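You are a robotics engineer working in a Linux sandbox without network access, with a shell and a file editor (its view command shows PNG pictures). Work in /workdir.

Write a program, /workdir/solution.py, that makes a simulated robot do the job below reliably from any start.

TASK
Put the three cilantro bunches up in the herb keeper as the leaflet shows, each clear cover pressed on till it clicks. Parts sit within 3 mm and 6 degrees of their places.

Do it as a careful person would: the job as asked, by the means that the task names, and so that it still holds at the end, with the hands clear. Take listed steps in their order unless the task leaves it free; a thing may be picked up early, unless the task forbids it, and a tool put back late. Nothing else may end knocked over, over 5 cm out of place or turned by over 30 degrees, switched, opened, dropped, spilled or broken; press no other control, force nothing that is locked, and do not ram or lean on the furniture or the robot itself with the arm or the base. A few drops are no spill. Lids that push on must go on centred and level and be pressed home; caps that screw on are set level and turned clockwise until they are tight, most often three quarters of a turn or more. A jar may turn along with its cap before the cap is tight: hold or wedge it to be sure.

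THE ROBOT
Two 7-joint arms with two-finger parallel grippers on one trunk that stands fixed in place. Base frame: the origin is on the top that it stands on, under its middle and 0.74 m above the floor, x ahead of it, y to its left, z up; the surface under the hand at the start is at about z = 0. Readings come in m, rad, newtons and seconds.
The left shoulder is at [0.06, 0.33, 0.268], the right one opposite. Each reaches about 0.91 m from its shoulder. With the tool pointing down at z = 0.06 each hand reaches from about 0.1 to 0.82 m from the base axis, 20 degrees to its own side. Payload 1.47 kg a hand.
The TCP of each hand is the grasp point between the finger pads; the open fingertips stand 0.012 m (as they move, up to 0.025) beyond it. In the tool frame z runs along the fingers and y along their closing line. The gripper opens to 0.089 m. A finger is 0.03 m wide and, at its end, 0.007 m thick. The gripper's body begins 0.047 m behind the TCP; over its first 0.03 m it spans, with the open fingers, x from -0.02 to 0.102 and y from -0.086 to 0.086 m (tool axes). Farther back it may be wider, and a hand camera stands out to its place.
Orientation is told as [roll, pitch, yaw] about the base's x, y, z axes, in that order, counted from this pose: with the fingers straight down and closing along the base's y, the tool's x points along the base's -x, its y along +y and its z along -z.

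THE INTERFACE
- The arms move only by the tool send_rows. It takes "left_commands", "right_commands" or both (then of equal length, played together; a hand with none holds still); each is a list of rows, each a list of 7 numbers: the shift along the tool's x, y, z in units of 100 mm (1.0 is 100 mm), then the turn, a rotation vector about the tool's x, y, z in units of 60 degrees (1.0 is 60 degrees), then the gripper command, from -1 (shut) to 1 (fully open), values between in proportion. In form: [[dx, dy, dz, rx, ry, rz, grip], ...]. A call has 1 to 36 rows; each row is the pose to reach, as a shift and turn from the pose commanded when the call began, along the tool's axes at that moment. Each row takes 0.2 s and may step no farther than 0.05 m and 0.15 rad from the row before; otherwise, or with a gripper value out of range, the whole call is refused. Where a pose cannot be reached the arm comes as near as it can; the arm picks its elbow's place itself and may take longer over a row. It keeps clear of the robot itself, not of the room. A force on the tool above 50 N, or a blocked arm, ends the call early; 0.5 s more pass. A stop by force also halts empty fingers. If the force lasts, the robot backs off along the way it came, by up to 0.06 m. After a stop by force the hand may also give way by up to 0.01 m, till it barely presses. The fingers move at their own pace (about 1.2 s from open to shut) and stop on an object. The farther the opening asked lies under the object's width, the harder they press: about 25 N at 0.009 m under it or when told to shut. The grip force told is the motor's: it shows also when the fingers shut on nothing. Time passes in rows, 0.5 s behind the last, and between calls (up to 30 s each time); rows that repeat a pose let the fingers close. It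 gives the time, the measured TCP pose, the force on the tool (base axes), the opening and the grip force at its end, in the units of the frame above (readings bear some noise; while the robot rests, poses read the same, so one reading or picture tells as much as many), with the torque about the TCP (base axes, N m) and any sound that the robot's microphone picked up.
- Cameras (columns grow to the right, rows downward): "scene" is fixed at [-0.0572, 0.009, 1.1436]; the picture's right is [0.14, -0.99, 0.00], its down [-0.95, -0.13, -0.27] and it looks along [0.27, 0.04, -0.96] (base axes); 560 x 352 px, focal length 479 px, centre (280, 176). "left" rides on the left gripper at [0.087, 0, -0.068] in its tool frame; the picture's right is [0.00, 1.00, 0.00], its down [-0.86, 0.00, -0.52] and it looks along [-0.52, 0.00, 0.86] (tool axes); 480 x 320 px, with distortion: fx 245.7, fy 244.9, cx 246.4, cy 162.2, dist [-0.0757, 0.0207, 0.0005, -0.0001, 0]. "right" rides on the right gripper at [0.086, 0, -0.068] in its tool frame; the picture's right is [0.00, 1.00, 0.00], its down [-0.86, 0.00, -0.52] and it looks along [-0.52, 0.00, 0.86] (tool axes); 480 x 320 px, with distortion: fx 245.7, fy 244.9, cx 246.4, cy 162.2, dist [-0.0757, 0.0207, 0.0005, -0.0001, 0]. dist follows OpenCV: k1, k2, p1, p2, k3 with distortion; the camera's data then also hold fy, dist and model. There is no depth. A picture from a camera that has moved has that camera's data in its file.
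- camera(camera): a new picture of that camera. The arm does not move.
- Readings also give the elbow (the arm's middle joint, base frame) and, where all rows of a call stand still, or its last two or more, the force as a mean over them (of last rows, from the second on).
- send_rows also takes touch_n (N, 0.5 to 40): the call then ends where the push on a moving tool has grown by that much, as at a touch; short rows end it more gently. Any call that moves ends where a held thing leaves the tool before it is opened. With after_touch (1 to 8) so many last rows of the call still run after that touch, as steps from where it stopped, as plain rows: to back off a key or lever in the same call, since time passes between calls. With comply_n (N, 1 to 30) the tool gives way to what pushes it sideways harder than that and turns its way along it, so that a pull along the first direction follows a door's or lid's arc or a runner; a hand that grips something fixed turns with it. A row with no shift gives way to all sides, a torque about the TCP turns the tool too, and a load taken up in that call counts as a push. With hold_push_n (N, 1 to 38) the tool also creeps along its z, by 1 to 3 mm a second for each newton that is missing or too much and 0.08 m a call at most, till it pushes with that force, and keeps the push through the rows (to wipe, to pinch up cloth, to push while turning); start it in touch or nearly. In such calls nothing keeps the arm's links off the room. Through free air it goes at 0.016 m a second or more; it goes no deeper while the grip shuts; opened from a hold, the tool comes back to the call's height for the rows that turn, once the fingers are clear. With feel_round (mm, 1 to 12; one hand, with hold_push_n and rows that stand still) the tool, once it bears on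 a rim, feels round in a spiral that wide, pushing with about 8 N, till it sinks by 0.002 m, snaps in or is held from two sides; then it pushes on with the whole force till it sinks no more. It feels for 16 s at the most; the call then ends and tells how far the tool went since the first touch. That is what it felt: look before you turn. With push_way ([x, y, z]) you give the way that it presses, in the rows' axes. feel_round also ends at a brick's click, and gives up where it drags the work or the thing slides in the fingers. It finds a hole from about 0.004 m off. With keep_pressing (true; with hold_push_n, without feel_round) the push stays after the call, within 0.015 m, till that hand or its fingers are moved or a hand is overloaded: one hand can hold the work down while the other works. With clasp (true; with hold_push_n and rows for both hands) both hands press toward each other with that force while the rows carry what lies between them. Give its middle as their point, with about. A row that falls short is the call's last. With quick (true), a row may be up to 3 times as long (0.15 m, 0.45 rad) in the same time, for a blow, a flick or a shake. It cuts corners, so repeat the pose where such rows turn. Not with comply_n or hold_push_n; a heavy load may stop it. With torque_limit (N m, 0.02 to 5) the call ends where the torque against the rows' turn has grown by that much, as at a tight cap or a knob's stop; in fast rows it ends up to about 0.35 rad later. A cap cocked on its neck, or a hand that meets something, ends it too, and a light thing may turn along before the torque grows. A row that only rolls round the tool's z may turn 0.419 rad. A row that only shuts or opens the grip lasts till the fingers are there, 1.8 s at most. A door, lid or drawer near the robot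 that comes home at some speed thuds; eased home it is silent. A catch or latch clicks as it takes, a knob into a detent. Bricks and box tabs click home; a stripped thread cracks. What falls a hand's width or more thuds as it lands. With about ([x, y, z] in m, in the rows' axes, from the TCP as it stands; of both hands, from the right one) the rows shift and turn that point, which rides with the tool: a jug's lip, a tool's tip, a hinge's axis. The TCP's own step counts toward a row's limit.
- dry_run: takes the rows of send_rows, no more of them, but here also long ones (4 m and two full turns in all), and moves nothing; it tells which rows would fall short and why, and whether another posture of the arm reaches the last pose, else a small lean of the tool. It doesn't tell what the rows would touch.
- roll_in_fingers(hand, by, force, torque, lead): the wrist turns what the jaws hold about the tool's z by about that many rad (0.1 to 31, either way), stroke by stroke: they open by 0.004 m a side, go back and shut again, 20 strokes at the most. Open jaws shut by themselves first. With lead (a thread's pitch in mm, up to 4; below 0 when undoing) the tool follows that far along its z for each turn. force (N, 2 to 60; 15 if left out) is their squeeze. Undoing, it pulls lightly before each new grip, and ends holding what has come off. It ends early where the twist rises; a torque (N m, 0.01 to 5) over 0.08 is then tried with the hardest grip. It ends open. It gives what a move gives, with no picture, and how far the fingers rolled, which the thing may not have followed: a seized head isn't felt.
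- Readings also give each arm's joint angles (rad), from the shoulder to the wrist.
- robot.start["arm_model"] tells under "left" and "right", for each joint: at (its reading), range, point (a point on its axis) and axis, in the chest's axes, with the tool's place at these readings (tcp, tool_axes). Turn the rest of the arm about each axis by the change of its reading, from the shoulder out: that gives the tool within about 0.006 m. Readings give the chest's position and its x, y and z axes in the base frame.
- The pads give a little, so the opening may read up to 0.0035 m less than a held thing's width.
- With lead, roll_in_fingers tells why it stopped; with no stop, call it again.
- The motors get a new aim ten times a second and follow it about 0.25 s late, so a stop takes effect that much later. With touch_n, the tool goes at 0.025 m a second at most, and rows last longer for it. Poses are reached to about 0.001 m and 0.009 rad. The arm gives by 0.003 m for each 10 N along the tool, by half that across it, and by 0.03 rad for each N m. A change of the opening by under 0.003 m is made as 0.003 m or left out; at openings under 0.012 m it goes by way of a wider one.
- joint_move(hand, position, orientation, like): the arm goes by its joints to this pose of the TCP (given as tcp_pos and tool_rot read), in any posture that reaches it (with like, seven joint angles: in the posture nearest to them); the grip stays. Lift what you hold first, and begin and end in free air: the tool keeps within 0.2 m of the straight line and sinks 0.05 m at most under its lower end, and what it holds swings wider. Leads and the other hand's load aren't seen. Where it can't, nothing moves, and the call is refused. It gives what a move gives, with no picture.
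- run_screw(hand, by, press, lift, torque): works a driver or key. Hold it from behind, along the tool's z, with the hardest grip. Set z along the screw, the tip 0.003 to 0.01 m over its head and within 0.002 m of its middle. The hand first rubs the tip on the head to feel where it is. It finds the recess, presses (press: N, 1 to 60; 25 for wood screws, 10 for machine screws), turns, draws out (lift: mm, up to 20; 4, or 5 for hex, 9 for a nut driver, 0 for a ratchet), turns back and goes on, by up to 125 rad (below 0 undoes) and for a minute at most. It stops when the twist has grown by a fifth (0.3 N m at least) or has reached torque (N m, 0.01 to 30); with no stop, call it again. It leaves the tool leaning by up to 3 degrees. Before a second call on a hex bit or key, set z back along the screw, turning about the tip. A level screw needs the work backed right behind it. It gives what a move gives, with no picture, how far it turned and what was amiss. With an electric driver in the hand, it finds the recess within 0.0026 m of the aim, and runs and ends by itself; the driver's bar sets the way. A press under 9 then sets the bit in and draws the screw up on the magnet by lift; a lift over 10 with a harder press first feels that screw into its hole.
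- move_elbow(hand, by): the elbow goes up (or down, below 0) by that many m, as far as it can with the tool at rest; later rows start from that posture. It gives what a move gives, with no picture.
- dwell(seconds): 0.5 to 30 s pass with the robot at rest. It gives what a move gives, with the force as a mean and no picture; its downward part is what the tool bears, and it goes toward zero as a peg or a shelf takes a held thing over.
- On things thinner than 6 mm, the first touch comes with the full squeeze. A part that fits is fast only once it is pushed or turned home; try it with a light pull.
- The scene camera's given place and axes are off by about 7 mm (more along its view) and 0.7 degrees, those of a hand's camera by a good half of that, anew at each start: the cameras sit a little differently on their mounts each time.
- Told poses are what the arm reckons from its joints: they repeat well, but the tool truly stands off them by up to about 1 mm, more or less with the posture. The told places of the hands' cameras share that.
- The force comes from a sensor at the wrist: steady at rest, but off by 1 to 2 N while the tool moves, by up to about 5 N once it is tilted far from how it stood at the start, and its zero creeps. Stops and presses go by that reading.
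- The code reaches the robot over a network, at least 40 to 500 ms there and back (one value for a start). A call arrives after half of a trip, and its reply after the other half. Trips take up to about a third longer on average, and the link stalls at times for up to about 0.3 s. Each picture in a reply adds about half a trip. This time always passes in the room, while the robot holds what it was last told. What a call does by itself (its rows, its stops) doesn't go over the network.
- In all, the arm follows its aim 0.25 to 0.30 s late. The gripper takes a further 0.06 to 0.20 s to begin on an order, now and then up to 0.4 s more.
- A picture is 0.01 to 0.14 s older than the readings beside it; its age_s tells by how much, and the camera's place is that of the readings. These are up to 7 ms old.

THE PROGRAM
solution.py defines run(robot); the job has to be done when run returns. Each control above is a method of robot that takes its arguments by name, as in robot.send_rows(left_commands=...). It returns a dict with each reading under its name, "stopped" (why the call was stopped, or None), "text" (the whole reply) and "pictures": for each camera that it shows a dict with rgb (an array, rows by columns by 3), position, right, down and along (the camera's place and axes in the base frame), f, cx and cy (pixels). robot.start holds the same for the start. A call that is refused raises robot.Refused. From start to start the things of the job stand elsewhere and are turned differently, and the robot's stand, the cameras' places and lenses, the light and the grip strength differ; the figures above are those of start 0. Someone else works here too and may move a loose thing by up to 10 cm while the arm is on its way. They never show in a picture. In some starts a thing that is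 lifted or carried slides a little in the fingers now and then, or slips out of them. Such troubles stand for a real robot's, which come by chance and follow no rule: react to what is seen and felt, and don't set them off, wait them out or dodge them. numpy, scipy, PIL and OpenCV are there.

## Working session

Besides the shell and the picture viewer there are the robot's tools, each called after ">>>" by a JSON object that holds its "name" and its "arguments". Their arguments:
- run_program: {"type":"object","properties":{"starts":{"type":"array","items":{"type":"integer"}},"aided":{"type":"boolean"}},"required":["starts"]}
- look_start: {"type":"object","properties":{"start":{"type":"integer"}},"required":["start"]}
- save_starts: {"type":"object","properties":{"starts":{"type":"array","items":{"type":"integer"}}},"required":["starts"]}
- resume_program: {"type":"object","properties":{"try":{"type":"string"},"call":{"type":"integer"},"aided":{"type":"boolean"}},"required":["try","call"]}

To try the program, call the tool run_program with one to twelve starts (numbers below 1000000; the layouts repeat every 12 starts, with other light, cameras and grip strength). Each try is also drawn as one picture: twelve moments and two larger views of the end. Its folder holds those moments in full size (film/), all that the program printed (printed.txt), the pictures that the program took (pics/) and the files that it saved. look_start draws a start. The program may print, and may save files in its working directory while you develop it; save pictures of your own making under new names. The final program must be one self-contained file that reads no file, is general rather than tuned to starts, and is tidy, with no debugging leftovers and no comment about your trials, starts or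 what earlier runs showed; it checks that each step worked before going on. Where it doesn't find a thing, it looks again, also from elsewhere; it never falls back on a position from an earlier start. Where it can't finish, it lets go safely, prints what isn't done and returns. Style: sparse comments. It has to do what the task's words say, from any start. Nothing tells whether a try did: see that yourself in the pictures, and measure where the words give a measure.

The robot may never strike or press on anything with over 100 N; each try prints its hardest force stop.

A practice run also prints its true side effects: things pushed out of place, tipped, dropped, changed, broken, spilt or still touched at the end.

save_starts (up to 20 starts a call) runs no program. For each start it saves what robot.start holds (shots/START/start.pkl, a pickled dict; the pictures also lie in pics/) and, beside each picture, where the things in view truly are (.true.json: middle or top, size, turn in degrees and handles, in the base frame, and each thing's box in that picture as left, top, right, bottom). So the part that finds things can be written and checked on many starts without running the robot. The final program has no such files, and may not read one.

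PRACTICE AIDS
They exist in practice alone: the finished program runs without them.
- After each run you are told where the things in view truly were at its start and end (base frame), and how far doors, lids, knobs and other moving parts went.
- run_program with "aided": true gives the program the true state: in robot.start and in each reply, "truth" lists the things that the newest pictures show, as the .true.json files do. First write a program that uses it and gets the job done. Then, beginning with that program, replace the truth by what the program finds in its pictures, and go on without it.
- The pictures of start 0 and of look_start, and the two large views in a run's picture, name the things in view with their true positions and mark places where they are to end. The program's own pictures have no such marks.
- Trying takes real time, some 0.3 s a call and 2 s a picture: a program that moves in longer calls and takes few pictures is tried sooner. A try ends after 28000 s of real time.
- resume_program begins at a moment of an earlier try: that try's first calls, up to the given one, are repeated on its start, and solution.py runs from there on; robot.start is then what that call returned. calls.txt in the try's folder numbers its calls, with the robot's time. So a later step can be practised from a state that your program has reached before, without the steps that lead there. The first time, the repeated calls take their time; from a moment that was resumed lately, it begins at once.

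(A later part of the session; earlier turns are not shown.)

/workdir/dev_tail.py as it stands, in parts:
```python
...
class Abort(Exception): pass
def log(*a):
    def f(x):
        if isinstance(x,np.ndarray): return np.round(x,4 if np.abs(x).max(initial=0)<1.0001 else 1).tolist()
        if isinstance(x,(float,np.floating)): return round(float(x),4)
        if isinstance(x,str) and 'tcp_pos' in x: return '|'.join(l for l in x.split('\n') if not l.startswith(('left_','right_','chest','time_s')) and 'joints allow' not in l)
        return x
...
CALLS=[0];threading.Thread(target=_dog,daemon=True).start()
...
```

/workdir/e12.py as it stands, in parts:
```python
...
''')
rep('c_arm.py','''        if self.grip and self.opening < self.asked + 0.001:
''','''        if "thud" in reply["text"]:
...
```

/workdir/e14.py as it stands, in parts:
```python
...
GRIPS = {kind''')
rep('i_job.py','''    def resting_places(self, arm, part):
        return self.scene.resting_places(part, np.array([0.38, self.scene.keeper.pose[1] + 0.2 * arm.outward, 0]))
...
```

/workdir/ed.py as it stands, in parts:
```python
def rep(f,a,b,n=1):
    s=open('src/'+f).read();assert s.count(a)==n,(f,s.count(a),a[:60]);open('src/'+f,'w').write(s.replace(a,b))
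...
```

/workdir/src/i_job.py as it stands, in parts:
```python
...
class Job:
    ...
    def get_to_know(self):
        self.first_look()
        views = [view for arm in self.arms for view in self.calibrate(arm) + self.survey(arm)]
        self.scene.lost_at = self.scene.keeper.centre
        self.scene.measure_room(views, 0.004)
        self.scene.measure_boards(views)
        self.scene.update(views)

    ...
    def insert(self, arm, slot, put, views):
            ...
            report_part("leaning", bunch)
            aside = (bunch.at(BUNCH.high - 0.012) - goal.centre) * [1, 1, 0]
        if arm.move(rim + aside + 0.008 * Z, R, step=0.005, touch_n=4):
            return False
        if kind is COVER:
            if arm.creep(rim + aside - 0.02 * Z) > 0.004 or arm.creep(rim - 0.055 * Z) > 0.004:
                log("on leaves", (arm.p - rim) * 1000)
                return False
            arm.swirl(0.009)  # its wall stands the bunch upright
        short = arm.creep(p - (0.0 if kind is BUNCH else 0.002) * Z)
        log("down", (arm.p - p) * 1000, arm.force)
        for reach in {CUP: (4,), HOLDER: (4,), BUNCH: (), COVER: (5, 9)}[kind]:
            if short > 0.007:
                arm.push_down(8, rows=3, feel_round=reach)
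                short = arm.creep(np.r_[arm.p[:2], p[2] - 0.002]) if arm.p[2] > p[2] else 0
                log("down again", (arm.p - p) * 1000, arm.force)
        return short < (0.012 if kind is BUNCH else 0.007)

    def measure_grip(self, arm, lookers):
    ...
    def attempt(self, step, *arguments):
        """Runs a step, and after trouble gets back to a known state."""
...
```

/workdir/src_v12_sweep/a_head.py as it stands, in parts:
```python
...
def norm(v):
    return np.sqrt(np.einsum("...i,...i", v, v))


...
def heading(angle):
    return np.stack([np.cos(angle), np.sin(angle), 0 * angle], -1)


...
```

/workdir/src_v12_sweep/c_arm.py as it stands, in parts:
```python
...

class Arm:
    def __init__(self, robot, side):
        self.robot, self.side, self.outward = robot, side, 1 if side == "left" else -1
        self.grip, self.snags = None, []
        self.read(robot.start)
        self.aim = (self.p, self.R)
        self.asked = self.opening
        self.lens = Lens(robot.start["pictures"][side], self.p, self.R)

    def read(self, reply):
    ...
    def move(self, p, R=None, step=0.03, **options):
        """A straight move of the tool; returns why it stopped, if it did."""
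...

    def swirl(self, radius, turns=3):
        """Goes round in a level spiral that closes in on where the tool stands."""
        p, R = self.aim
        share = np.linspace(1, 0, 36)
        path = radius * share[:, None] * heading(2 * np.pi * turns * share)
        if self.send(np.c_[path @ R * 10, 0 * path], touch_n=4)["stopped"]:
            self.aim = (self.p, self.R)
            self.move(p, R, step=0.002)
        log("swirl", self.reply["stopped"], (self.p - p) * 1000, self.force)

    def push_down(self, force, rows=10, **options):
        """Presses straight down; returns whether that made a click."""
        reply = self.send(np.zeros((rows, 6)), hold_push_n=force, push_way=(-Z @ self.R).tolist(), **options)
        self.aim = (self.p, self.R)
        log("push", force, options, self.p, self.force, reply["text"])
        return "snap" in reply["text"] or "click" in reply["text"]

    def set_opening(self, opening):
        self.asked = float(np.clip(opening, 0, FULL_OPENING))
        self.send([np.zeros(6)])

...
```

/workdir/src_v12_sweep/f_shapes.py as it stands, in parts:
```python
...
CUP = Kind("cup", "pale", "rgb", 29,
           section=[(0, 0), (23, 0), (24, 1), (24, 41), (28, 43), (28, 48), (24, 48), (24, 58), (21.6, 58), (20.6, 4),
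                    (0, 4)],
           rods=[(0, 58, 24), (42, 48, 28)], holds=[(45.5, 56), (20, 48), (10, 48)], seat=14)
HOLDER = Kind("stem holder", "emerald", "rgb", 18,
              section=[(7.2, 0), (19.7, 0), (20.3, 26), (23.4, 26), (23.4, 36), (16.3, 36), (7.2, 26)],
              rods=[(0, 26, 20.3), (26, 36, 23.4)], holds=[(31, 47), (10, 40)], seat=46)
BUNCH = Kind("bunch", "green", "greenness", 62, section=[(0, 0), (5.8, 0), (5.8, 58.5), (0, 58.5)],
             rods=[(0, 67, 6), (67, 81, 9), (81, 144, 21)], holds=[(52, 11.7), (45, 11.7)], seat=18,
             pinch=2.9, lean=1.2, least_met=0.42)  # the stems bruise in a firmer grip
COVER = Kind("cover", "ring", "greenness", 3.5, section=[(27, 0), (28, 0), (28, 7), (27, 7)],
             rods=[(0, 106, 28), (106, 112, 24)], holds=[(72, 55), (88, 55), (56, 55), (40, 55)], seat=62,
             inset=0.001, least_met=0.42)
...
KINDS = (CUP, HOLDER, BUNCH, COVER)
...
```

>>> {"name": "run_program", "arguments": {"starts": [253,256,257,259,261,263], "aided": true}}

```text
start 253: the program ran to its end; ended at 656 s after 234 calls; force stops 0; side effects: keeper cover2 is still touched; picture: runs/042_start253/film.png
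truly, at the start (base frame, m): keeper cup middle [0.236, 0.124, 0.039], turned -21.0 degrees; stem holder middle [0.325, 0.099, 0.028], turned 97.0 degrees; cilantro bunch middle [0.3, -0.298, 0.03], turned -90.0 degrees; keeper cup middle [0.26, 0.216, 0.039], turned -93.0 degrees; stem holder middle [0.396, 0.175, 0.028], turned -18.0 degrees; cilantro bunch middle [0.3, -0.373, 0.03], turned -90.0 degrees; stem holder middle [0.414, 0.277, 0.028], turned -21.0 degrees; cilantro bunch middle [0.3, -0.448, 0.03], turned -90.0 degrees; clear cover middle [0.408, -0.287, 0.038], turned 163.0 degrees; clear cover middle [0.45, -0.164, 0.028], turned 89.0 degrees; clear cover middle [0.448, -0.503, 0.037], turned 177.0 degrees; herb keeper base middle [0.35, -0.074, 0.016], turned -90.0 degrees; herb keeper leaflet middle [0.603, 0.149, 0.133], turned -82.0 degrees; cup board middle [0.315, 0.213, 0.005], turned -93.0 degrees; herb board middle [0.353, -0.373, 0.011], turned -90.0 degrees
truly, at the end (base frame, m): keeper cup middle [0.236, 0.124, 0.039], turned -21.0 degrees; stem holder middle [0.351, -0.158, 0.064], turned -178.0 degrees; cilantro bunch middle [0.3, -0.298, 0.03], turned -90.0 degrees; keeper cup middle [0.35, -0.158, 0.043], turned -61.0 degrees; stem holder middle [0.396, 0.175, 0.028], turned -18.0 degrees; cilantro bunch middle [0.3, -0.373, 0.03], turned -90.0 degrees; cilantro bunch middle [0.35, -0.158, 0.09], turned -118.0 degrees; clear cover middle [0.408, -0.287, 0.038], turned 163.0 degrees; clear cover middle [0.45, -0.164, 0.028], turned 89.0 degrees; clear cover middle [0.352, -0.156, 0.164], turned 0.0 degrees; herb keeper base middle [0.35, -0.074, 0.016], turned -90.0 degrees; herb board middle [0.353, -0.373, 0.011], turned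 -90.0 degrees; cup board middle [0.315, 0.213, 0.005], turned -93.0 degrees; herb keeper leaflet middle [0.603, 0.149, 0.133], turned -82.0 degrees
EXC <run_path>.Abort: done

start 256: the program ran to its end; ended at 835 s after 251 calls; force stops 0; side effects: keeper cover1 is still touched; picture: runs/042_start256/film.png
truly, at the start (base frame, m): keeper cup middle [0.193, 0.099, 0.035], turned -99.0 degrees; stem holder middle [0.413, 0.129, 0.028], turned 25.0 degrees; cilantro bunch middle [0.285, -0.311, 0.03], turned -85.0 degrees; keeper cup middle [0.26, 0.226, 0.039], turned -90.0 degrees; stem holder middle [0.339, 0.329, 0.028], turned -13.0 degrees; cilantro bunch middle [0.291, -0.386, 0.03], turned -85.0 degrees; keeper cup middle [0.227, 0.312, 0.039], turned 134.0 degrees; stem holder middle [0.436, 0.336, 0.023], turned 54.0 degrees; cilantro bunch middle [0.298, -0.461, 0.03], turned -85.0 degrees; clear cover middle [0.413, -0.286, 0.038], turned 57.0 degrees; clear cover middle [0.469, -0.366, 0.038], turned -166.0 degrees; clear cover middle [0.484, -0.48, 0.038], turned -43.0 degrees; herb keeper base middle [0.35, -0.074, 0.016], turned -90.0 degrees; herb keeper leaflet middle [0.584, 0.059, 0.133], turned -91.0 degrees; cup board middle [0.315, 0.226, 0.005], turned -90.0 degrees; herb board middle [0.344, -0.381, 0.011], turned -85.0 degrees
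truly, at the end (base frame, m): keeper cup middle [0.193, 0.099, 0.035], turned -99.0 degrees; stem holder middle [0.352, -0.158, 0.064], turned 43.0 degrees; cilantro bunch middle [0.352, -0.161, 0.09], turned -83.0 degrees; keeper cup middle [0.351, -0.158, 0.043], turned -79.0 degrees; cilantro bunch middle [0.291, -0.386, 0.03], turned -85.0 degrees; stem holder middle [0.436, 0.336, 0.023], turned 54.0 degrees; cilantro bunch middle [0.298, -0.461, 0.03], turned -85.0 degrees; clear cover middle [0.405, -0.23, 0.032], turned 105.0 degrees; clear cover middle [0.353, -0.162, 0.166], turned 175.0 degrees; clear cover middle [0.489, -0.484, 0.037], turned -38.0 degrees; herb keeper base middle [0.35, -0.074, 0.016], turned -90.0 degrees; herb board middle [0.344, -0.382, 0.011], turned -85.0 degrees; herb keeper leaflet middle [0.584, 0.059, 0.133], turned -91.0 degrees; cup board middle [0.315, 0.226, 0.005], turned -90.0 degrees
EXC <run_path>.Abort: done

start 257: the program ran to its end; ended at 965 s after 284 calls; force stops 0; side effects: keeper cover1 is still touched; picture: runs/042_start257/film.png
truly, at the start (base frame, m): keeper cup middle [0.231, 0.113, 0.039], turned 112.0 degrees; stem holder middle [0.313, 0.107, 0.028], turned -21.0 degrees; cilantro bunch middle [0.242, -0.289, 0.03], turned -90.0 degrees; keeper cup middle [0.19, 0.233, 0.039], turned 111.0 degrees; stem holder middle [0.289, 0.25, 0.028], turned 82.0 degrees; cilantro bunch middle [0.242, -0.364, 0.03], turned -90.0 degrees; keeper cup middle [0.224, 0.349, 0.039], turned 42.0 degrees; stem holder middle [0.363, 0.256, 0.028], turned -91.0 degrees; cilantro bunch middle [0.242, -0.439, 0.03], turned -90.0 degrees; clear cover middle [0.2, -0.191, 0.033],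 turned 149.0 degrees; clear cover middle [0.416, -0.17, 0.028], turned -62.0 degrees; herb keeper base middle [0.3, -0.074, 0.016], turned -90.0 degrees; herb keeper leaflet middle [0.542, 0.205, 0.133], turned -83.0 degrees; glass lid middle [0.33, 0.73, 0.2], turned -86.0 degrees; ladle middle [0.575, 0.67, 0.204], turned 94.0 degrees; cup board middle [0.268, 0.228, 0.005], turned -87.0 degrees
truly, at the end (base frame, m): keeper cup middle [0.301, -0.159, 0.043], turned -172.0 degrees; stem holder middle [0.302, -0.158, 0.064], turned 52.0 degrees; cilantro bunch middle [0.242, -0.289, 0.03], turned -90.0 degrees; stem holder middle [0.289, 0.25, 0.028], turned 82.0 degrees; cilantro bunch middle [0.242, -0.364, 0.03], turned -90.0 degrees; keeper cup middle [0.224, 0.349, 0.039], turned 42.0 degrees; stem holder middle [0.363, 0.256, 0.028], turned -91.0 degrees; cilantro bunch middle [0.303, -0.156, 0.09], turned 141.0 degrees; clear cover middle [0.2, -0.191, 0.033], turned 149.0 degrees; clear cover middle [0.304, -0.156, 0.158], turned 15.0 degrees; clear cover middle [0.38, -0.508, 0.035], turned -154.0 degrees; herb keeper base middle [0.3, -0.074, 0.016], turned -90.0 degrees; herb board middle [0.295, -0.364, 0.011], turned -90.0 degrees; cup board middle [0.268, 0.228, 0.005], turned -87.0 degrees; herb keeper leaflet middle [0.542, 0.205, 0.133], turned -83.0 degrees
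EXC <run_path>.Abort: done

start 259: the program ran to its end; ended at 690 s after 228 calls; force stops 0; side effects: keeper cover2 is still touched; picture: runs/042_start259/film.png
truly, at the start (base frame, m): keeper cup middle [0.408, 0.253, 0.039], turned 0.0 degrees; stem holder middle [0.335, 0.146, 0.028], turned -123.0 degrees; cilantro bunch middle [0.302, -0.281, 0.03], turned -98.0 degrees; keeper cup middle [0.26, 0.226, 0.039], turned -90.0 degrees; stem holder middle [0.329, 0.279, 0.028], turned -178.0 degrees; cilantro bunch middle [0.291, -0.355, 0.03], turned -98.0 degrees; keeper cup middle [0.193, 0.321, 0.035], turned -99.0 degrees; stem holder middle [0.345, 0.396, 0.022], turned -166.0 degrees; cilantro bunch middle [0.281, -0.43, 0.03], turned -98.0 degrees; clear cover middle [0.483, -0.216, 0.028], turned 158.0 degrees; clear cover middle [0.448, -0.377, 0.066], turned -98.0 degrees; clear cover middle [0.435, -0.466, 0.066], turned -98.0 degrees; herb keeper base middle [0.35, -0.074, 0.016], turned -90.0 degrees; herb keeper leaflet middle [0.62, 0.15, 0.133], turned -99.0 degrees; cup board middle [0.315, 0.226, 0.005], turned -90.0 degrees
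truly, at the end (base frame, m): keeper cup middle [0.351, -0.159, 0.043], turned 12.0 degrees; stem holder middle [0.351, -0.16, 0.064], turned -107.0 degrees; cilantro bunch middle [0.354, -0.157, 0.09], turned -135.0 degrees; keeper cup middle [0.26, 0.226, 0.039], turned -90.0 degrees; stem holder middle [0.329, 0.279, 0.028], turned -178.0 degrees; cilantro bunch middle [0.291, -0.355, 0.03], turned -98.0 degrees; keeper cup middle [0.193, 0.321, 0.035], turned -99.0 degrees; stem holder middle [0.345, 0.396, 0.022], turned -166.0 degrees; cilantro bunch middle [0.281, -0.43, 0.03], turned -98.0 degrees; clear cover middle [0.483, -0.216, 0.028], turned 158.0 degrees; clear cover middle [0.448, -0.377, 0.066], turned -98.0 degrees; clear cover middle [0.359, -0.155, 0.166], turned -100.0 degrees; herb keeper base middle [0.35, -0.074, 0.016], turned -90.0 degrees; herb board middle [0.344, -0.363, 0.011], turned -98.0 degrees; herb keeper leaflet middle [0.62, 0.15, 0.133], turned -99.0 degrees; cup board middle [0.315, 0.226, 0.005], turned -90.0 degrees
EXC <run_path>.Abort: done

start 261: the program ran to its end; ended at 866 s after 333 calls; force stops 0; side effects: keeper cover1 is still touched; picture: runs/042_start261/film.png
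truly, at the start (base frame, m): keeper cup middle [0.254, 0.137, 0.039], turned -88.0 degrees; stem holder middle [0.398, 0.114, 0.028], turned 32.0 degrees; cilantro bunch middle [0.3, -0.306, 0.03], turned -92.0 degrees; keeper cup middle [0.23, 0.209, 0.039], turned -176.0 degrees; stem holder middle [0.344, 0.23, 0.028], turned 152.0 degrees; cilantro bunch middle [0.297, -0.381, 0.03], turned -92.0 degrees; keeper cup middle [0.205, 0.311, 0.039], turned 169.0 degrees; stem holder middle [0.37, 0.346, 0.028], turned -78.0 degrees; cilantro bunch middle [0.294, -0.455, 0.03], turned -92.0 degrees; clear cover middle [0.428, -0.269, 0.038], turned -7.0 degrees; clear cover middle [0.42, -0.36, 0.038], turned -109.0 degrees; clear cover middle [0.484, -0.47, 0.038], turned -32.0 degrees; herb keeper base middle [0.35, -0.074, 0.016], turned -90.0 degrees; cup board middle [0.306, 0.229, 0.005], turned -88.0 degrees; herb keeper leaflet middle [0.605, 0.159, 0.133], turned -82.0 degrees
truly, at the end (base frame, m): keeper cup middle [0.35, -0.159, 0.043], turned -20.0 degrees; stem holder middle [0.35, -0.16, 0.064], turned 65.0 degrees; cilantro bunch middle [0.352, -0.162, 0.09], turned 8.0 degrees; keeper cup middle [0.23, 0.209, 0.039], turned -176.0 degrees; cilantro bunch middle [0.297, -0.381, 0.03], turned -92.0 degrees; keeper cup middle [0.205, 0.311, 0.039], turned 169.0 degrees; stem holder middle [0.37, 0.346, 0.028], turned -78.0 degrees; cilantro bunch middle [0.294, -0.455, 0.03], turned -92.0 degrees; clear cover middle [0.427, -0.276, 0.038], turned -96.0 degrees; clear cover middle [0.354, -0.161, 0.163], turned 135.0 degrees; herb keeper base middle [0.35, -0.074, 0.016], turned -90.0 degrees; herb board middle [0.35, -0.383, 0.011], turned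 -92.0 degrees; herb keeper leaflet middle [0.605, 0.159, 0.133], turned -82.0 degrees; cup board middle [0.306, 0.229, 0.005], turned -88.0 degrees
EXC <run_path>.Abort: done

start 263: the program ran to its end; ended at 799 s after 258 calls; force stops 0; side effects: keeper cover2 is still touched; picture: runs/042_start263/film.png
truly, at the start (base frame, m): keeper cup middle [0.272, 0.11, 0.039], turned 11.0 degrees; stem holder middle [0.389, 0.108, 0.028], turned -59.0 degrees; cilantro bunch middle [0.292, -0.289, 0.03], turned -90.0 degrees; keeper cup middle [0.217, 0.192, 0.039], turned -110.0 degrees; stem holder middle [0.373, 0.376, 0.024], turned 22.0 degrees; cilantro bunch middle [0.292, -0.364, 0.03], turned -90.0 degrees; keeper cup middle [0.26, 0.416, 0.026], turned 167.0 degrees; stem holder middle [0.345, 0.295, 0.028], turned 89.0 degrees; cilantro bunch middle [0.292, -0.439, 0.03], turned -90.0 degrees; clear cover middle [0.465, -0.262, 0.038], turned 147.0 degrees; clear cover middle [0.438, -0.382, 0.038], turned -174.0 degrees; clear cover middle [0.472, -0.479, 0.038], turned -45.0 degrees; herb keeper base middle [0.35, -0.074, 0.016], turned -90.0 degrees; cup board middle [0.319, 0.229, 0.005], turned -91.0 degrees; herb keeper leaflet middle [0.608, 0.129, 0.133], turned -83.0 degrees
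truly, at the end (base frame, m): keeper cup middle [0.272, 0.11, 0.039], turned 11.0 degrees; stem holder middle [0.349, -0.159, 0.064], turned 35.0 degrees; cilantro bunch middle [0.349, -0.158, 0.09], turned -112.0 degrees; keeper cup middle [0.35, -0.159, 0.043], turned -84.0 degrees; stem holder middle [0.374, 0.376, 0.024], turned 22.0 degrees; cilantro bunch middle [0.292, -0.364, 0.03], turned -90.0 degrees; keeper cup middle [0.26, 0.416, 0.026], turned 167.0 degrees; stem holder middle [0.345, 0.295, 0.028], turned 89.0 degrees; cilantro bunch middle [0.292, -0.439, 0.03], turned -90.0 degrees; clear cover middle [0.461, -0.259, 0.038], turned 145.0 degrees; clear cover middle [0.393, -0.384, 0.038], turned -178.0 degrees; clear cover middle [0.349, -0.16, 0.165], turned -54.0 degrees; herb keeper base middle [0.35, -0.074, 0.016], turned -90.0 degrees; herb board middle [0.345, -0.364, 0.011], turned -90.0 degrees; herb keeper leaflet middle [0.608, 0.129, 0.133], turned -83.0 degrees; cup board middle [0.319, 0.228, 0.005], turned -91.0 degrees
truly, parts that move: top right island unit drawer slides from 0 (shut) to 475 (open) mm: 0 at the start, 0 to 0 on the way, 0 at the end
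EXC <run_path>.Abort: done
```

```bash
cd /workdir; for d in runs/042_start*; do echo $d; grep "^@@" $d/log.txt | python3 -c "
import sys,re,math
row=''
for l in sys.stdin:
    tag=l.split()[1];m=re.findall(r'\(\[(.*?)\], (\d+)\)',l)
    b,h,c=[(eval(a),int(t)) for a,t in m]
    rest=l[l.rindex(')')+1:].strip()
    s='%s b%.1f/%d'%(tag[:5],math.hypot(*b[0][:2]),b[1])
    if h[0][2]!=64 or h[1]>1: s+=' H%d/%d'%(h[0][2],h[1])
    if tag=='swirled': print(row);row='';e=eval(rest);s='e%.0f '%math.hypot(*e[:2])+s
    if tag=='down': s+=' sh%.0f'%float(rest)
    if tag=='FELT': s+=' '+re.sub(r'\.\d+ \[[^\]]*\]$','s',rest).replace(', ',',')
    if tag=='AGAIN': s+=' z%.0f'%eval(rest)[2]
    row+=s+' | '
print(row)
"; done
```

```text
runs/042_start253
first b3.0/4 | 
e3 swirl b3.2/5 | down b3.2/5 sh22 | FELT b2.0/5 5 [-0.4,0.3,1.9] 12s | lifte b1.4/4 | AGAIN b1.4/1 z2 | up b2.2/0 | 
e5 swirl b3.0/6 | down b3.0/6 sh22 | FELT b4.5/8 H65/2 5 [4.7,3.1,2.6] 10s | lifte b3.6/6 | AGAIN b4.5/6 z3 | up b3.6/6 | 
e4 swirl b1.4/0 | down b1.0/1 sh14 | FELT b5.7/7 H65/2 5 [3.2,6.1,2.3] 6s | lifte b4.2/6 | AGAIN b5.7/8 H65/3 z2 | up b3.6/6 | 
e6 swirl b2.2/5 | down b3.0/5 sh20 | FELT b6.3/8 H65/3 5 [5.6,3.9,2.5] 4s | lifte b3.6/7 | AGAIN b3.6/5 z16 | up b3.6/5 | 
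e3 swirl b3.2/6 | down b2.0/5 sh24 | FELT b4.1/7 5 [0.8,-8.9,19.0] 18s | FELT b5.8/9 9 [6.2,-11.7,19.2] 18s | up b7.6/11 H65/3 | 
e5 swirl b2.2/0 | down b2.0/0 sh2 | up b2.0/0 | 
e7 swirl b5.0/5 | down b4.2/4 sh21 | FELT b5.0/4 5 [-0.3,6.2,0.6] 15s | lifte b4.0/3 | AGAIN b2.2/1 z1 | up b2.2/1 | 
runs/042_start256
first b3.6/5 | 
e3 swirl b2.0/5 | down b2.0/5 sh22 | FELT b3.6/7 5 [1.9,-7.7,18.9] 19s | FELT b3.0/6 H65/2 9 [1.5,-2.3,2.1] 15s | lifte b2.0/4 | AGAIN b2.8/4 z2 | up b1.4/3 | 
e5 swirl b2.2/6 | down b2.2/6 sh21 | FELT b1.4/6 H65/3 5 [0.8,2.1,17.2] 18s | FELT b2.0/7 9 [1.1,-0.3,1.2] 7s | lifte b1.0/5 | AGAIN b2.8/0 z1 | up b2.8/0 | 
e4 swirl b3.6/5 | down b3.6/5 sh22 | FELT b4.5/4 5 [-5.9,-1.0,0.9] 18s | lifte b4.1/4 | AGAIN b2.8/0 z1 | up b4.5/3 | 
e6 swirl b3.0/8 | down b3.0/8 sh22 | FELT b5.1/8 5 [10.9,1.8,18.8] 19s | FELT b8.5/11 H65/3 9 [15.2,5.6,19.6] 19s | up b9.1/12 H65/4 | 
e3 swirl b2.2/6 | down b2.2/6 sh21 | FELT b5.1/8 5 [6.2,0.2,18.8] 18s | FELT b5.0/8 H65/3 9 [1.9,5.4,18.7] 18s | up b3.2/8 | 
e5 swirl b2.8/7 | down b2.8/7 sh21 | FELT b5.0/9 5 [5.6,8.7,17.9] 18s | FELT b5.0/8 9 [9.9,4.9,17.9] 19s | up b5.0/8 | 
e7 swirl b6.0/7 | down b5.1/7 sh20 | FELT b6.3/8 5 [-4.2,-10.9,17.6] 19s | FELT b4.0/5 9 [-1.1,-5.9,15.3] 18s | up b3.2/5 | 
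runs/042_start257
first b1.0/0 | 
e3 swirl b3.6/4 | down b4.1/4 sh11 | FELT b4.2/4 5 [-1.6,3.6,1.9] 19s | lifte b3.2/2 | AGAIN b3.2/5 z21 | up b4.1/5 | 
e5 swirl b4.0/5 | down b4.0/5 sh23 | FELT b4.5/6 5 [5.4,-3.5,2.1] 19s | lifte b3.6/4 | AGAIN b1.0/1 z2 | up b0.0/1 | 
e4 swirl b3.2/7 | down b2.0/6 sh23 | FELT b2.0/4 5 [0.7,4.7,20.6] 19s | FELT b1.4/0 9 [-3.3,2.6,1.5] 20s | lifte b1.4/0 | AGAIN b0.0/0 z2 | up b0.0/0 | 
e6 swirl b4.1/7 | down b4.1/7 sh23 | FELT b2.8/6 5 [3.9,3.6,19.7] 19s | FELT b3.6/6 9 [4.0,-0.3,11.3] 19s | up b3.0/4 | 
e3 swirl b4.1/4 | down b2.2/4 sh24 | FELT b3.2/1 5 [3.0,4.8,1.0] 16s | lifte b2.2/0 | AGAIN b1.0/1 z8 | up b1.0/0 | 
e5 swirl b1.4/0 | down b1.4/1 sh10 | FELT b4.2/4 H65/2 5 [0.6,5.2,6.6] 19s | FELT b6.0/5 H65/2 9 [-3.0,7.8,6.7] 19s | up b1.0/0 | 
e7 swirl b4.1/7 | down b4.1/7 sh27 | FELT b4.2/7 5 [2.8,8.9,24.0] 19s | FELT b5.0/6 9 [3.8,5.0,6.6] 13s | up b4.2/4 | 
runs/042_start259
first b1.4/0 | 
e3 swirl b0.0/1 | down b1.0/0 sh12 | FELT b1.0/1 5 [1.6,-1.8,1.9] 8s | lifte b0.0/0 | AGAIN b1.0/1 z2 | up b1.0/1 | 
e5 swirl b3.0/5 | down b2.0/5 sh23 | FELT b1.4/1 5 [1.8,0.1,1.1] 18s | lifte b1.0/0 | AGAIN b1.0/0 z7 | up b1.0/0 | 
e4 swirl b2.8/4 | down b2.2/4 sh20 | FELT b1.4/1 5 [-2.3,7.0,0.5] 19s | lifte b4.5/4 | AGAIN b3.2/3 z18 | up b5.0/4 | 
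e6 swirl b3.2/5 | down b3.2/5 sh21 | FELT b2.2/3 5 [-0.7,2.0,-0.3] 17s | lifte b2.0/0 | AGAIN b2.2/0 z-0 | up b2.2/0 | 
e3 swirl b3.6/5 | down b3.6/5 sh20 | FELT b4.0/5 5 [-1.2,-0.3,-0.1] 13s | lifte b3.2/4 | AGAIN b1.4/0 z0 | up b2.2/0 | 
e5 swirl b3.6/4 | down b4.1/4 sh20 | FELT b0.0/0 5 [-1.7,3.8,-0.6] 14s | lifte b0.0/0 | AGAIN b1.0/0 z-1 | up b1.0/0 | 
e7 swirl b4.2/5 | down b4.2/5 sh20 | FELT b5.0/7 5 [4.6,11.8,17.5] 18s | FELT b4.5/7 9 [8.6,7.3,16.9] 18s | up b4.5/7 | 
runs/042_start261
first b5.0/5 H65/2 | 
e3 swirl b3.2/6 | down b2.8/6 sh22 | FELT b2.2/5 5 [-1.4,1.7,19.7] 18s | FELT b4.5/1 9 [-7.3,3.4,11.2] 19s | up b2.2/0 | 
e5 swirl b2.2/0 | down b2.2/0 sh4 | up b2.2/0 | 
e4 swirl b2.2/4 | down b0.0/2 sh22 | FELT b2.8/4 5 [-1.7,8.2,19.0] 18s | FELT b3.6/4 9 [-1.3,5.9,1.7] 9s | lifte b3.6/4 | AGAIN b1.0/0 z7 | up b1.0/0 | 
e6 swirl b2.8/5 | down b2.8/4 sh23 | FELT b5.8/3 H67/9 5 [-0.1,1.2,19.4] 18s | FELT b0.0/1 9 [0.3,1.9,2.4] 8s | lifte b0.0/0 | AGAIN b5.0/5 z2 | up b3.6/4 | 
e3 swirl b4.2/6 | down b4.2/6 sh21 | FELT b2.2/6 5 [-1.0,1.9,1.9] 11s | lifte b1.0/4 | AGAIN b2.2/0 z2 | up b2.2/0 | 
e5 swirl b1.0/0 | down b2.2/0 sh4 | up b2.2/0 | 
e7 swirl b4.0/5 | down b3.2/5 sh22 | FELT b4.1/5 5 [2.3,2.0,1.9] 19s | lifte b3.2/5 | AGAIN b0.0/1 z2 | up b3.6/3 | 
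runs/042_start263
first b1.0/0 | 
e3 swirl b2.2/4 | down b2.2/4 sh23 | FELT b5.4/3 5 [7.1,-0.7,2.5] 16s | lifte b2.0/0 | AGAIN b1.4/1 z3 | up b1.0/1 | 
e5 swirl b1.4/1 | down b2.2/0 sh23 | FELT b6.4/7 5 [9.8,-5.5,18.6] 18s | FELT b7.1/7 9 [6.9,-6.5,5.2] 12s | up b5.0/6 | 
e4 swirl b2.2/4 | down b3.2/4 sh24 | FELT b3.0/4 5 [2.1,-2.4,11.1] 19s | FELT b5.7/6 9 [6.0,-3.9,1.9] 6s | lifte b4.5/4 | AGAIN b6.4/6 H65/3 z2 | up b5.0/4 | 
e6 swirl b3.2/7 | down b3.2/7 sh23 | FELT b5.0/7 5 [-10.8,1.5,19.6] 18s | FELT b5.7/8 H65/2 9 [-11.5,7.7,19.5] 18s | up b5.4/8 | 
e3 swirl b4.1/5 | down b3.2/4 sh22 | FELT b1.0/0 5 [-3.1,-0.5,1.0] 19s | lifte b1.4/0 | AGAIN b1.4/0 z1 | up b1.4/0 | 
e5 swirl b3.2/5 | down b3.2/5 sh22 | FELT b1.4/4 5 [-2.6,-0.7,18.3] 18s | FELT b1.4/4 9 [1.0,1.4,-0.3] 18s | lifte b2.8/1 | AGAIN b3.2/5 z20 | up b3.2/5 | 
e7 swirl b3.6/5 | down b3.2/5 sh20 | FELT b4.5/4 5 [-2.2,-1.7,0.0] 15s | lifte b3.6/3 | AGAIN b1.0/0 z0 | up b1.0/0 | 
```

```bash
cd /workdir; for s in 253 256 257 259 261 263; do echo == $s; grep -B14 "^@@ first" runs/042_start$s/log.txt | grep -E "TRUE|swirl|down|first|watcher|push" | cut -c1-170; done; python3 fin_truth.py 038 | cut -c1-250 | sed 's/.*holder/holder/' ; python3 fin_truth.py 035 | cut -c1-250 | sed 's/.*holder/holder/'; grep -n "COVER = \|BUNCH = \|HOLDER = \|CUP = \|LEAVES" -A3 src/f_shapes.py | head -40
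```

```text
== 253
watcher [-0.0618, 0.9042, 0.4226] 0.23 across 0.9942 sight 0.0497 behind 1.0
   TRUE held cover [0.351, -0.157, 0.263] tilt 1 est-true [0.3, -1.4, -0.4] 0.2
   TRUE leaning bunch [0.35, -0.162, 0.09] tilt 6 est-true [-0.7, -0.9, -0.3] 7.0
swirl None [-0.1834, -0.2714, 0.3631] [0.1, 0.3, -0.4]
down [-0.5, -0.5, 9.3] [0.0, 0.2, -0.2]
push 8 {'feel_round': 5} [0.3583, -0.16, 0.1592] [-2.0, 2.0, 7.0] the right tool went since the first touch: [0.0044, -0.0015, -0.0003]
down again [4.5, -2.4, 0.6] [-1.1, 1.5, 1.4]
@@ first ([3, 0, 90], 4) ([1, 1, 64], 1) ([0, 0, 43], 1) 0.045
== 256
   TRUE held cover [0.349, -0.159, 0.262] tilt 1 est-true [-0.5, -0.6, 0.8] 0.2
   TRUE leaning bunch [0.348, -0.163, 0.09] tilt 4 est-true [0.1, 2.1, -0.1] 3.4
swirl None [-0.3087, 0.0915, -0.3789] [-1.4, -0.1, 1.1]
down [0.3, 0.1, 21.0] [-1.6, -0.4, 2.2]
push 8 {'feel_round': 5} [0.3543, -0.1665, 0.1662] [-1.5, -0.4, 1.0] the right tool went since the first touch: [0.0036, -0.0009, -0.0104]|stopped in row 3 (right hand): 
down again [4.5, -1.0, 9.8] [-1.5, -0.2, 1.8]
push 8 {'feel_round': 9} [0.3544, -0.1651, 0.1578] [-1.7, -0.6, 3.2] the right tool went since the first touch: [-0.0002, 0.0016, -0.0074]|stopped in row 3 (right hand): 
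down again [4.5, 0.4, 1.9] [-1.9, -0.5, 3.0]
@@ first ([3, 2, 90], 5) ([0, 0, 64], 1) ([0, 0, 43], 1) 0.045
== 257
watcher [-0.0618, 0.9042, 0.4226] 0.23 across 0.9976 sight 0.0505 behind 1.0
   TRUE held cover [0.298, -0.16, 0.259] tilt 2 est-true [1.1, 0.3, 0.1] 3.0
   TRUE leaning bunch [0.3, -0.156, 0.09] tilt 3 est-true [0.3, -0.6, -0.1] 4.2
swirl None [-0.1802, 0.082, -0.1341] [-0.6, 0.8, 0.4]
down [0.1, -0.2, 2.2] [-0.7, 0.8, 2.3]
@@ first ([-1, 0, 90], 0) ([-1, 0, 64], 0) ([0, 0, 43], 0) 0.045
== 259
watcher [0.8727, 0.2445, 0.4226] 0.29 across 0.997 sight 0.0269 behind 1.0
   TRUE held cover [0.349, -0.158, 0.262] tilt 1 est-true [-0.3, 0.6, 0.2] 0.3
   TRUE leaning bunch [0.348, -0.162, 0.09] tilt 5 est-true [0.1, 0.3, -0.1] 3.5
swirl None [-0.1732, 0.5174, -0.3724] [0.2, 0.6, -0.6]
down [0.4, -0.2, 1.7] [-0.3, 0.5, 1.0]
@@ first ([1, 1, 90], 0) ([0, 0, 64], 0) ([0, 0, 43], 0) 0.045
== 261
watcher [0.8727, 0.2445, 0.4226] 0.29 across 0.9948 sight 0.05 behind 1.0
   TRUE held cover [0.348, -0.159, 0.263] tilt 1 est-true [0.2, 1.1, 1.0] 0.1
   TRUE leaning bunch [0.349, -0.154, 0.09] tilt 7 est-true [0.2, -0.7, -0.3] 6.9
swirl None [0.4355, -0.3558, -0.228] [1.4, 0.3, -0.8]
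down [0.2, -0.8, 20.9] [1.5, 0.3, -0.6]
push 8 {'feel_round': 5} [0.3498, -0.1468, 0.1515] [-1.9, 2.8, 5.3] the right tool went since the first touch: [0.0038, -0.0043, 0.0002]
down again [4.9, -4.4, 2.5] [-0.1, 1.3, 2.2]
@@ first ([3, -4, 91], 5) ([1, -1, 65], 2) ([0, 0, 44], 2) 0.045
== 263
watcher [0.8727, 0.2445, 0.4226] 0.23 across 0.9971 sight 0.0357 behind 1.0
   TRUE held cover [0.349, -0.161, 0.263] tilt 1 est-true [-0.3, 0.9, 0.4] 0.1
   TRUE leaning bunch [0.347, -0.16, 0.09] tilt 5 est-true [0.1, -0.2, -0.1] 3.5
swirl None [0.2916, 0.6152, 0.0471] [-0.2, 0.0, -0.8]
down [0.6, 0.0, 2.0] [-0.7, -0.1, 0.7]
@@ first ([1, 0, 90], 0) ([-1, 0, 64], 0) ([0, 0, 43], 0) 0.045
holder': ['1.0/0', '0.0/0', '1.4/0'], 'bunch': ['1.4/0', '2.2/0', '1.0/0'], 'cover': ['1.0/0', '0.0/0', '1.0/0']}
holder': ['0.0/0', '1.0/0', '1.4/0'], 'bunch': ['0.0/0', '1.0/0', '1.4/0'], 'cover': ['1.0/0', '1.4/0', '1.0/0']}
holder': ['1.0/0', '1.0/0', '1.0/0'], 'bunch': ['1.0/0', '0.0/0', '1.4/0'], 'cover': ['0.0/0', '1.0/0', '1.4/0']}
holder': ['1.0/0', '0.0/0', '1.0/0'], 'bunch': ['1.4/0', '1.0/0', '1.0/0'], 'cover': ['0.0/0', '0.0/0', '1.0/0']}
holder': ['1.0/0', '0.0/0', '1.0/0'], 'bunch': ['1.0/0', '2.2/0', '1.0/0'], 'cover': ['1.0/0', '0.0/0', '0.0/0']}
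holder': ['2.0/0', '1.0/0', '1.0/0'], 'bunch': ['1.0/0', '0.0/0', '2.2/0'], 'cover': ['1.0/0', '2.0/0', '1.0/0']}
holder': ['1.4/0', '0.0/0', '1.0/0'], 'bunch': ['2.0/0', '1.4/0', '1.0/0'], 'cover': ['0.0/0', '0.0/0', '1.0/0']}
holder': ['1.4/0', '1.0/0', '0.0/0'], 'bunch': ['2.2/0', '0.0/0', '1.4/0'], 'cover': ['1.0/0', '1.0/0', '0.0/0']}
holder': ['1.0/0', '1.0/0', '0.0/0'], 'bunch': ['1.4/3', '1.0/4', '1.0/0'], 'cover': ['1.0/0', '0.0/0', '0.0/0']}
holder': ['1.0/0', '1.0/0', '0.0/0'], 'bunch': ['1.0/3', '1.0/4', '2.2/0'], 'cover': ['0.0/0', '1.0/0', '1.0/0']}
holder': ['1.0/0', '0.0/0', '1.4/0'], 'bunch': ['0.0/0', '2.8/3', '1.0/3'], 'cover': ['1.4/0', '1.4/0', '1.0/0']}
holder': ['1.0/0', '1.0/0', '0.0/0'], 'bunch': ['2.8/0', '2.2/0', '1.4/0'], 'cover': ['0.0/0', '1.0/0', '0.0/0']}
holder': ['1.0/0', '1.0/0', '1.0/0'], 'bunch': ['1.0/3', '2.0/3', '0.0/3'], 'cover': ['1.0/0', '1.0/0', '0.0/0']}
holder': ['1.0/0', '1.0/0', '1.4/0'], 'bunch': ['1.0/0', '2.2/3', '1.0/3'], 'cover': ['1.0/0', '0.0/0', '1.0/0']}
holder': ['1.0/0', '1.4/0', '1.0/0'], 'bunch': ['1.4/3', '0.0/4', '3.2/0'], 'cover': ['1.0/0', '1.0/0', '1.4/0']}
holder': ['1.0/0', '1.0/0', '0.0/0'], 'bunch': ['2.0/3', '2.2/0', '2.0/3'], 'cover': ['1.0/0', '1.4/0', '0.0/0']}
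60:CUP = Kind("cup", "pale", "rgb", 29,
61-           section=[(0, 0), (23, 0), (24, 1), (24, 41), (28, 43), (28, 48), (24, 48), (24, 58), (21.6, 58), (20.6, 4),
62-                    (0, 4)],
63-           rods=[(0, 58, 24), (42, 48, 28)], holds=[(45.5, 56), (20, 48), (10, 48)], seat=14)
64:HOLDER = Kind("stem holder", "emerald", "rgb", 18,
65-              section=[(7.2, 0), (19.7, 0), (20.3, 26), (23.4, 26), (23.4, 36), (16.3, 36), (7.2, 26)],
66-              rods=[(0, 26, 20.3), (26, 36, 23.4)], holds=[(31, 47), (10, 40)], seat=46)
67:BUNCH = Kind("bunch", "green", "greenness", 62, section=[(0, 0), (5.8, 0), (5.8, 58.5), (0, 58.5)],
68-             rods=[(0, 67, 6), (67, 81, 9), (81, 144, 21)], holds=[(52, 11.7), (45, 11.7)], seat=18,
69-             pinch=2.9, lean=1.2, least_met=0.42)  # the stems bruise in a firmer grip
70:COVER = Kind("cover", "ring", "greenness", 3.5, section=[(27, 0), (28, 0), (28, 7), (27, 7)],
71-             rods=[(0, 106, 28), (106, 112, 24)], holds=[(72, 55), (88, 55), (56, 55), (40, 55)], seat=62,
72-             inset=0.001, least_met=0.42)
73:STANDING_COVER = Kind("cover", "shade", "shade", 3.5, rods=[(0, 112, 28)], holds=[(72, 55)], seat=62, inset=0.001,
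74-                      section=[(0, 0), (28, 0), (27.2, 104), (25, 109), (20, 112), (0, 112)], least_met=0.4)
75-KINDS = (CUP, HOLDER, BUNCH, COVER)
76-RIM_OPENING = {CUP: 0.04, HOLDER: 0.034, COVER: 0.0}  # that sets the fingertips on a part's top
--
78:LEAVES = Shape([(0, 83), (12, 83), (18, 92), (18, 135), (12, 142), (0, 142)], 62)
79-
80-
81-class Part:
--
297:    scores = np.array([contrast(LEAVES, pivot + 0.027 * axis, axis, views, maps, np.zeros((1, 3)), 0.004, 0.004)[0]
298-                       for axis in axes])
299-    axis = unit(np.exp((scores - scores.max()) / 0.015) @ axes)
300-    log("lean", axis, scores.max(), scores.min())
```

```bash
cd /workdir; python3 - <<'E'
from ed import *
rep('c_arm.py','''    def swirl(self''','''    def probe_down(self, p, enough):
        """Lowers a rim toward p, and tries a little aside wherever it lands on another; returns the height left."""
        short, aside = self.creep(p), np.zeros(3)
        for _ in range(3):
            p, landed = p + aside, short
            for aside in PROBES * (0.0018 if short > 0.016 else 0.0011):
                if short < enough:
                    return short
                self.move(np.r_[(p + aside)[:2], self.p[2] + 0.0025])
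                short = self.creep(p + aside)
                log("probe", aside * 1000, short * 1000, self.force)
                if short < landed - 0.005:
                    break
            else:
                break
        return short

    def swirl(self''')
rep('c_arm.py','''class Arm:
''','''PROBES = np.vstack([heading(np.radians([0, 180, 120, 300, 60, 240])), 2 * heading(np.radians(np.arange(9) * 160))])


class Arm:
''')
rep('i_job.py','''            arm.swirl(0.009)  # its wall stands the bunch upright
''','''            return self.lower_cover(arm, p - 0.002 * Z)
''')
rep('i_job.py','''        for reach in {CUP: (4,), HOLDER: (4,), BUNCH: (), COVER: (5, 9)}[kind]:
            if short > 0.007:
                arm.push_down(8, rows=3, feel_round=reach)
                short = arm.creep(np.r_[arm.p[:2], p[2] - 0.002]) if arm.p[2] > p[2] else 0
                log("down again", (arm.p - p) * 1000, arm.force)
        return short < (0.012 if kind is BUNCH else 0.007)
''','''        if kind is not BUNCH and short > 0.007:
            arm.push_down(8, rows=3, feel_round=4)
            short = arm.creep(np.r_[arm.p[:2], p[2] - 0.002]) if arm.p[2] > p[2] else 0
            log("down again", (arm.p - p) * 1000, arm.force)
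        return short < (0.012 if kind is BUNCH else 0.007)

    def lower_cover(self, arm, p):
        """Stands the bunch upright with the cover's wall and lowers the cover to p; anew if its seat lies aside."""
        height = arm.aim[0][2]
        for last in (False, True):
            arm.swirl(0.009)
            seated = arm.probe_down(p, 0.007) < 0.007
            log("lowered", (arm.p - p) * 1000, arm.force)
            if last or not seated or norm((arm.aim[0] - p)[:2]) < 0.0015:
                return seated
            p = np.r_[arm.p[:2], p[2]]
            arm.move(np.r_[p[:2], height], step=0.005)
''')
E
cat > x5.py <<'E'

MAXTIME=760
def true_of(name,spot):
    return min([t for t in TRUTH[0] if t['name']==name],key=lambda t:norm((np.array(t['centre'])-spot)[:2])+.3*abs(t['centre'][2]-.1))
def state(tag,spot,*a):
    out=[]
    for name in ('cilantro bunch','stem holder','keeper cup'):
        t=true_of(name,spot);out.append((np.round((np.array(t['centre'])-spot*[1,1,0])*1000).astype(int).tolist(),t['tilt']))
    log('@@',tag,*out,*a)
_low=Job.lower_cover;_pd=Arm.probe_down;SPOT=[None]
def pd(s,p,e):
    state('swirled',SPOT[0]);t=s.reply['time_s'];n=CALLS[0];r=_pd(s,p,e);state('down',SPOT[0],r*1000,(CALLS[0]-n)//2);return r
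Arm.probe_down=pd
def low(self,arm,p):
    h0=arm.aim[0][2];spot=SPOT[0]=np.array(true_of('keeper cup',p)['centre']);rng=np.random.default_rng(int(arm.reply['time_s']*10))
    log('@@ case',0);ok=_low(self,arm,p);log('@@ result',ok)
    c=np.r_[arm.p[:2],p[2]] if ok else p
    for k in range(9):
        if arm.reply['time_s']>680: break
        e=(.002,.003,.004,.0025,.002,.003,.0035,.0025,.002)[k]*heading(rng.uniform(0,6.28))
        arm.move(np.r_[arm.p[:2],h0],step=.006);arm.move(np.r_[c[:2],h0]+.007*heading(rng.uniform(0,6.28)),step=.004);arm.move(np.r_[(c+e)[:2],h0],step=.004)
        log('@@ case',norm(e)*1000);ok=_low(self,arm,c+e);log('@@ result',ok)
    if ok: log('@@ click',arm.push_down(13) or arm.push_down(20));arm.grip=None;arm.set_opening(.08);state('end',spot)
    raise Abort('done')
Job.lower_cover=low
def work(job):
    job.get_to_know();job.attempt(job.search,job.scene.keeper.centre)
    for kind in KINDS:
        for _ in range(3):
            if not any(kind in s for s in job.scene.slots): job.attempt(job.bring,kind)
Job.work=work
E
./mk.sh x5.py; python3 - <<'E'
import runpy,numpy as np,os
os.chdir('/workdir')
src=''.join(open('src/'+f).read() for f in sorted(os.listdir('src')) if f.endswith('.py'))
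g={};exec(src+'\ndef log(*a): print(*a)\n',g)
A=g['Arm'].__new__(g['Arm']);hole=np.array([.003,.001]);A.force=0
def creep(p):
    d=np.linalg.norm(p[:2]-hole);z=.023 if d>.0013 else .011 if d>.0007 else .004
    A.p=np.r_[p[:2],z];return z-p[2]
A.creep=creep;A.move=lambda p:None
print(A.probe_down(np.zeros(3),.007))
hole=np.array([.01,0]);g['log']=lambda *a:None;print(A.probe_down(np.zeros(3),.007))
hole=np.array([.0,0]);print(A.probe_down(np.zeros(3),.007))
E
```

```text
probe [1.8 0.  0. ] 23.0 0
probe [-1.80000000e+00  2.20436424e-16  0.00000000e+00] 23.0 0
probe [-0.9         1.55884573  0.        ] 23.0 0
probe [ 0.9        -1.55884573  0.        ] 23.0 0
probe [0.9        1.55884573 0.        ] 23.0 0
probe [-0.9        -1.55884573  0.        ] 23.0 0
probe [3.6 0.  0. ] 11.0 0
probe [1.1 0.  0. ] 23.0 0
probe [-1.10000000e+00  1.34711148e-16  0.00000000e+00] 11.0 0
probe [-0.55        0.95262794  0.        ] 4.0 0
0.004
0.023
0.004
```

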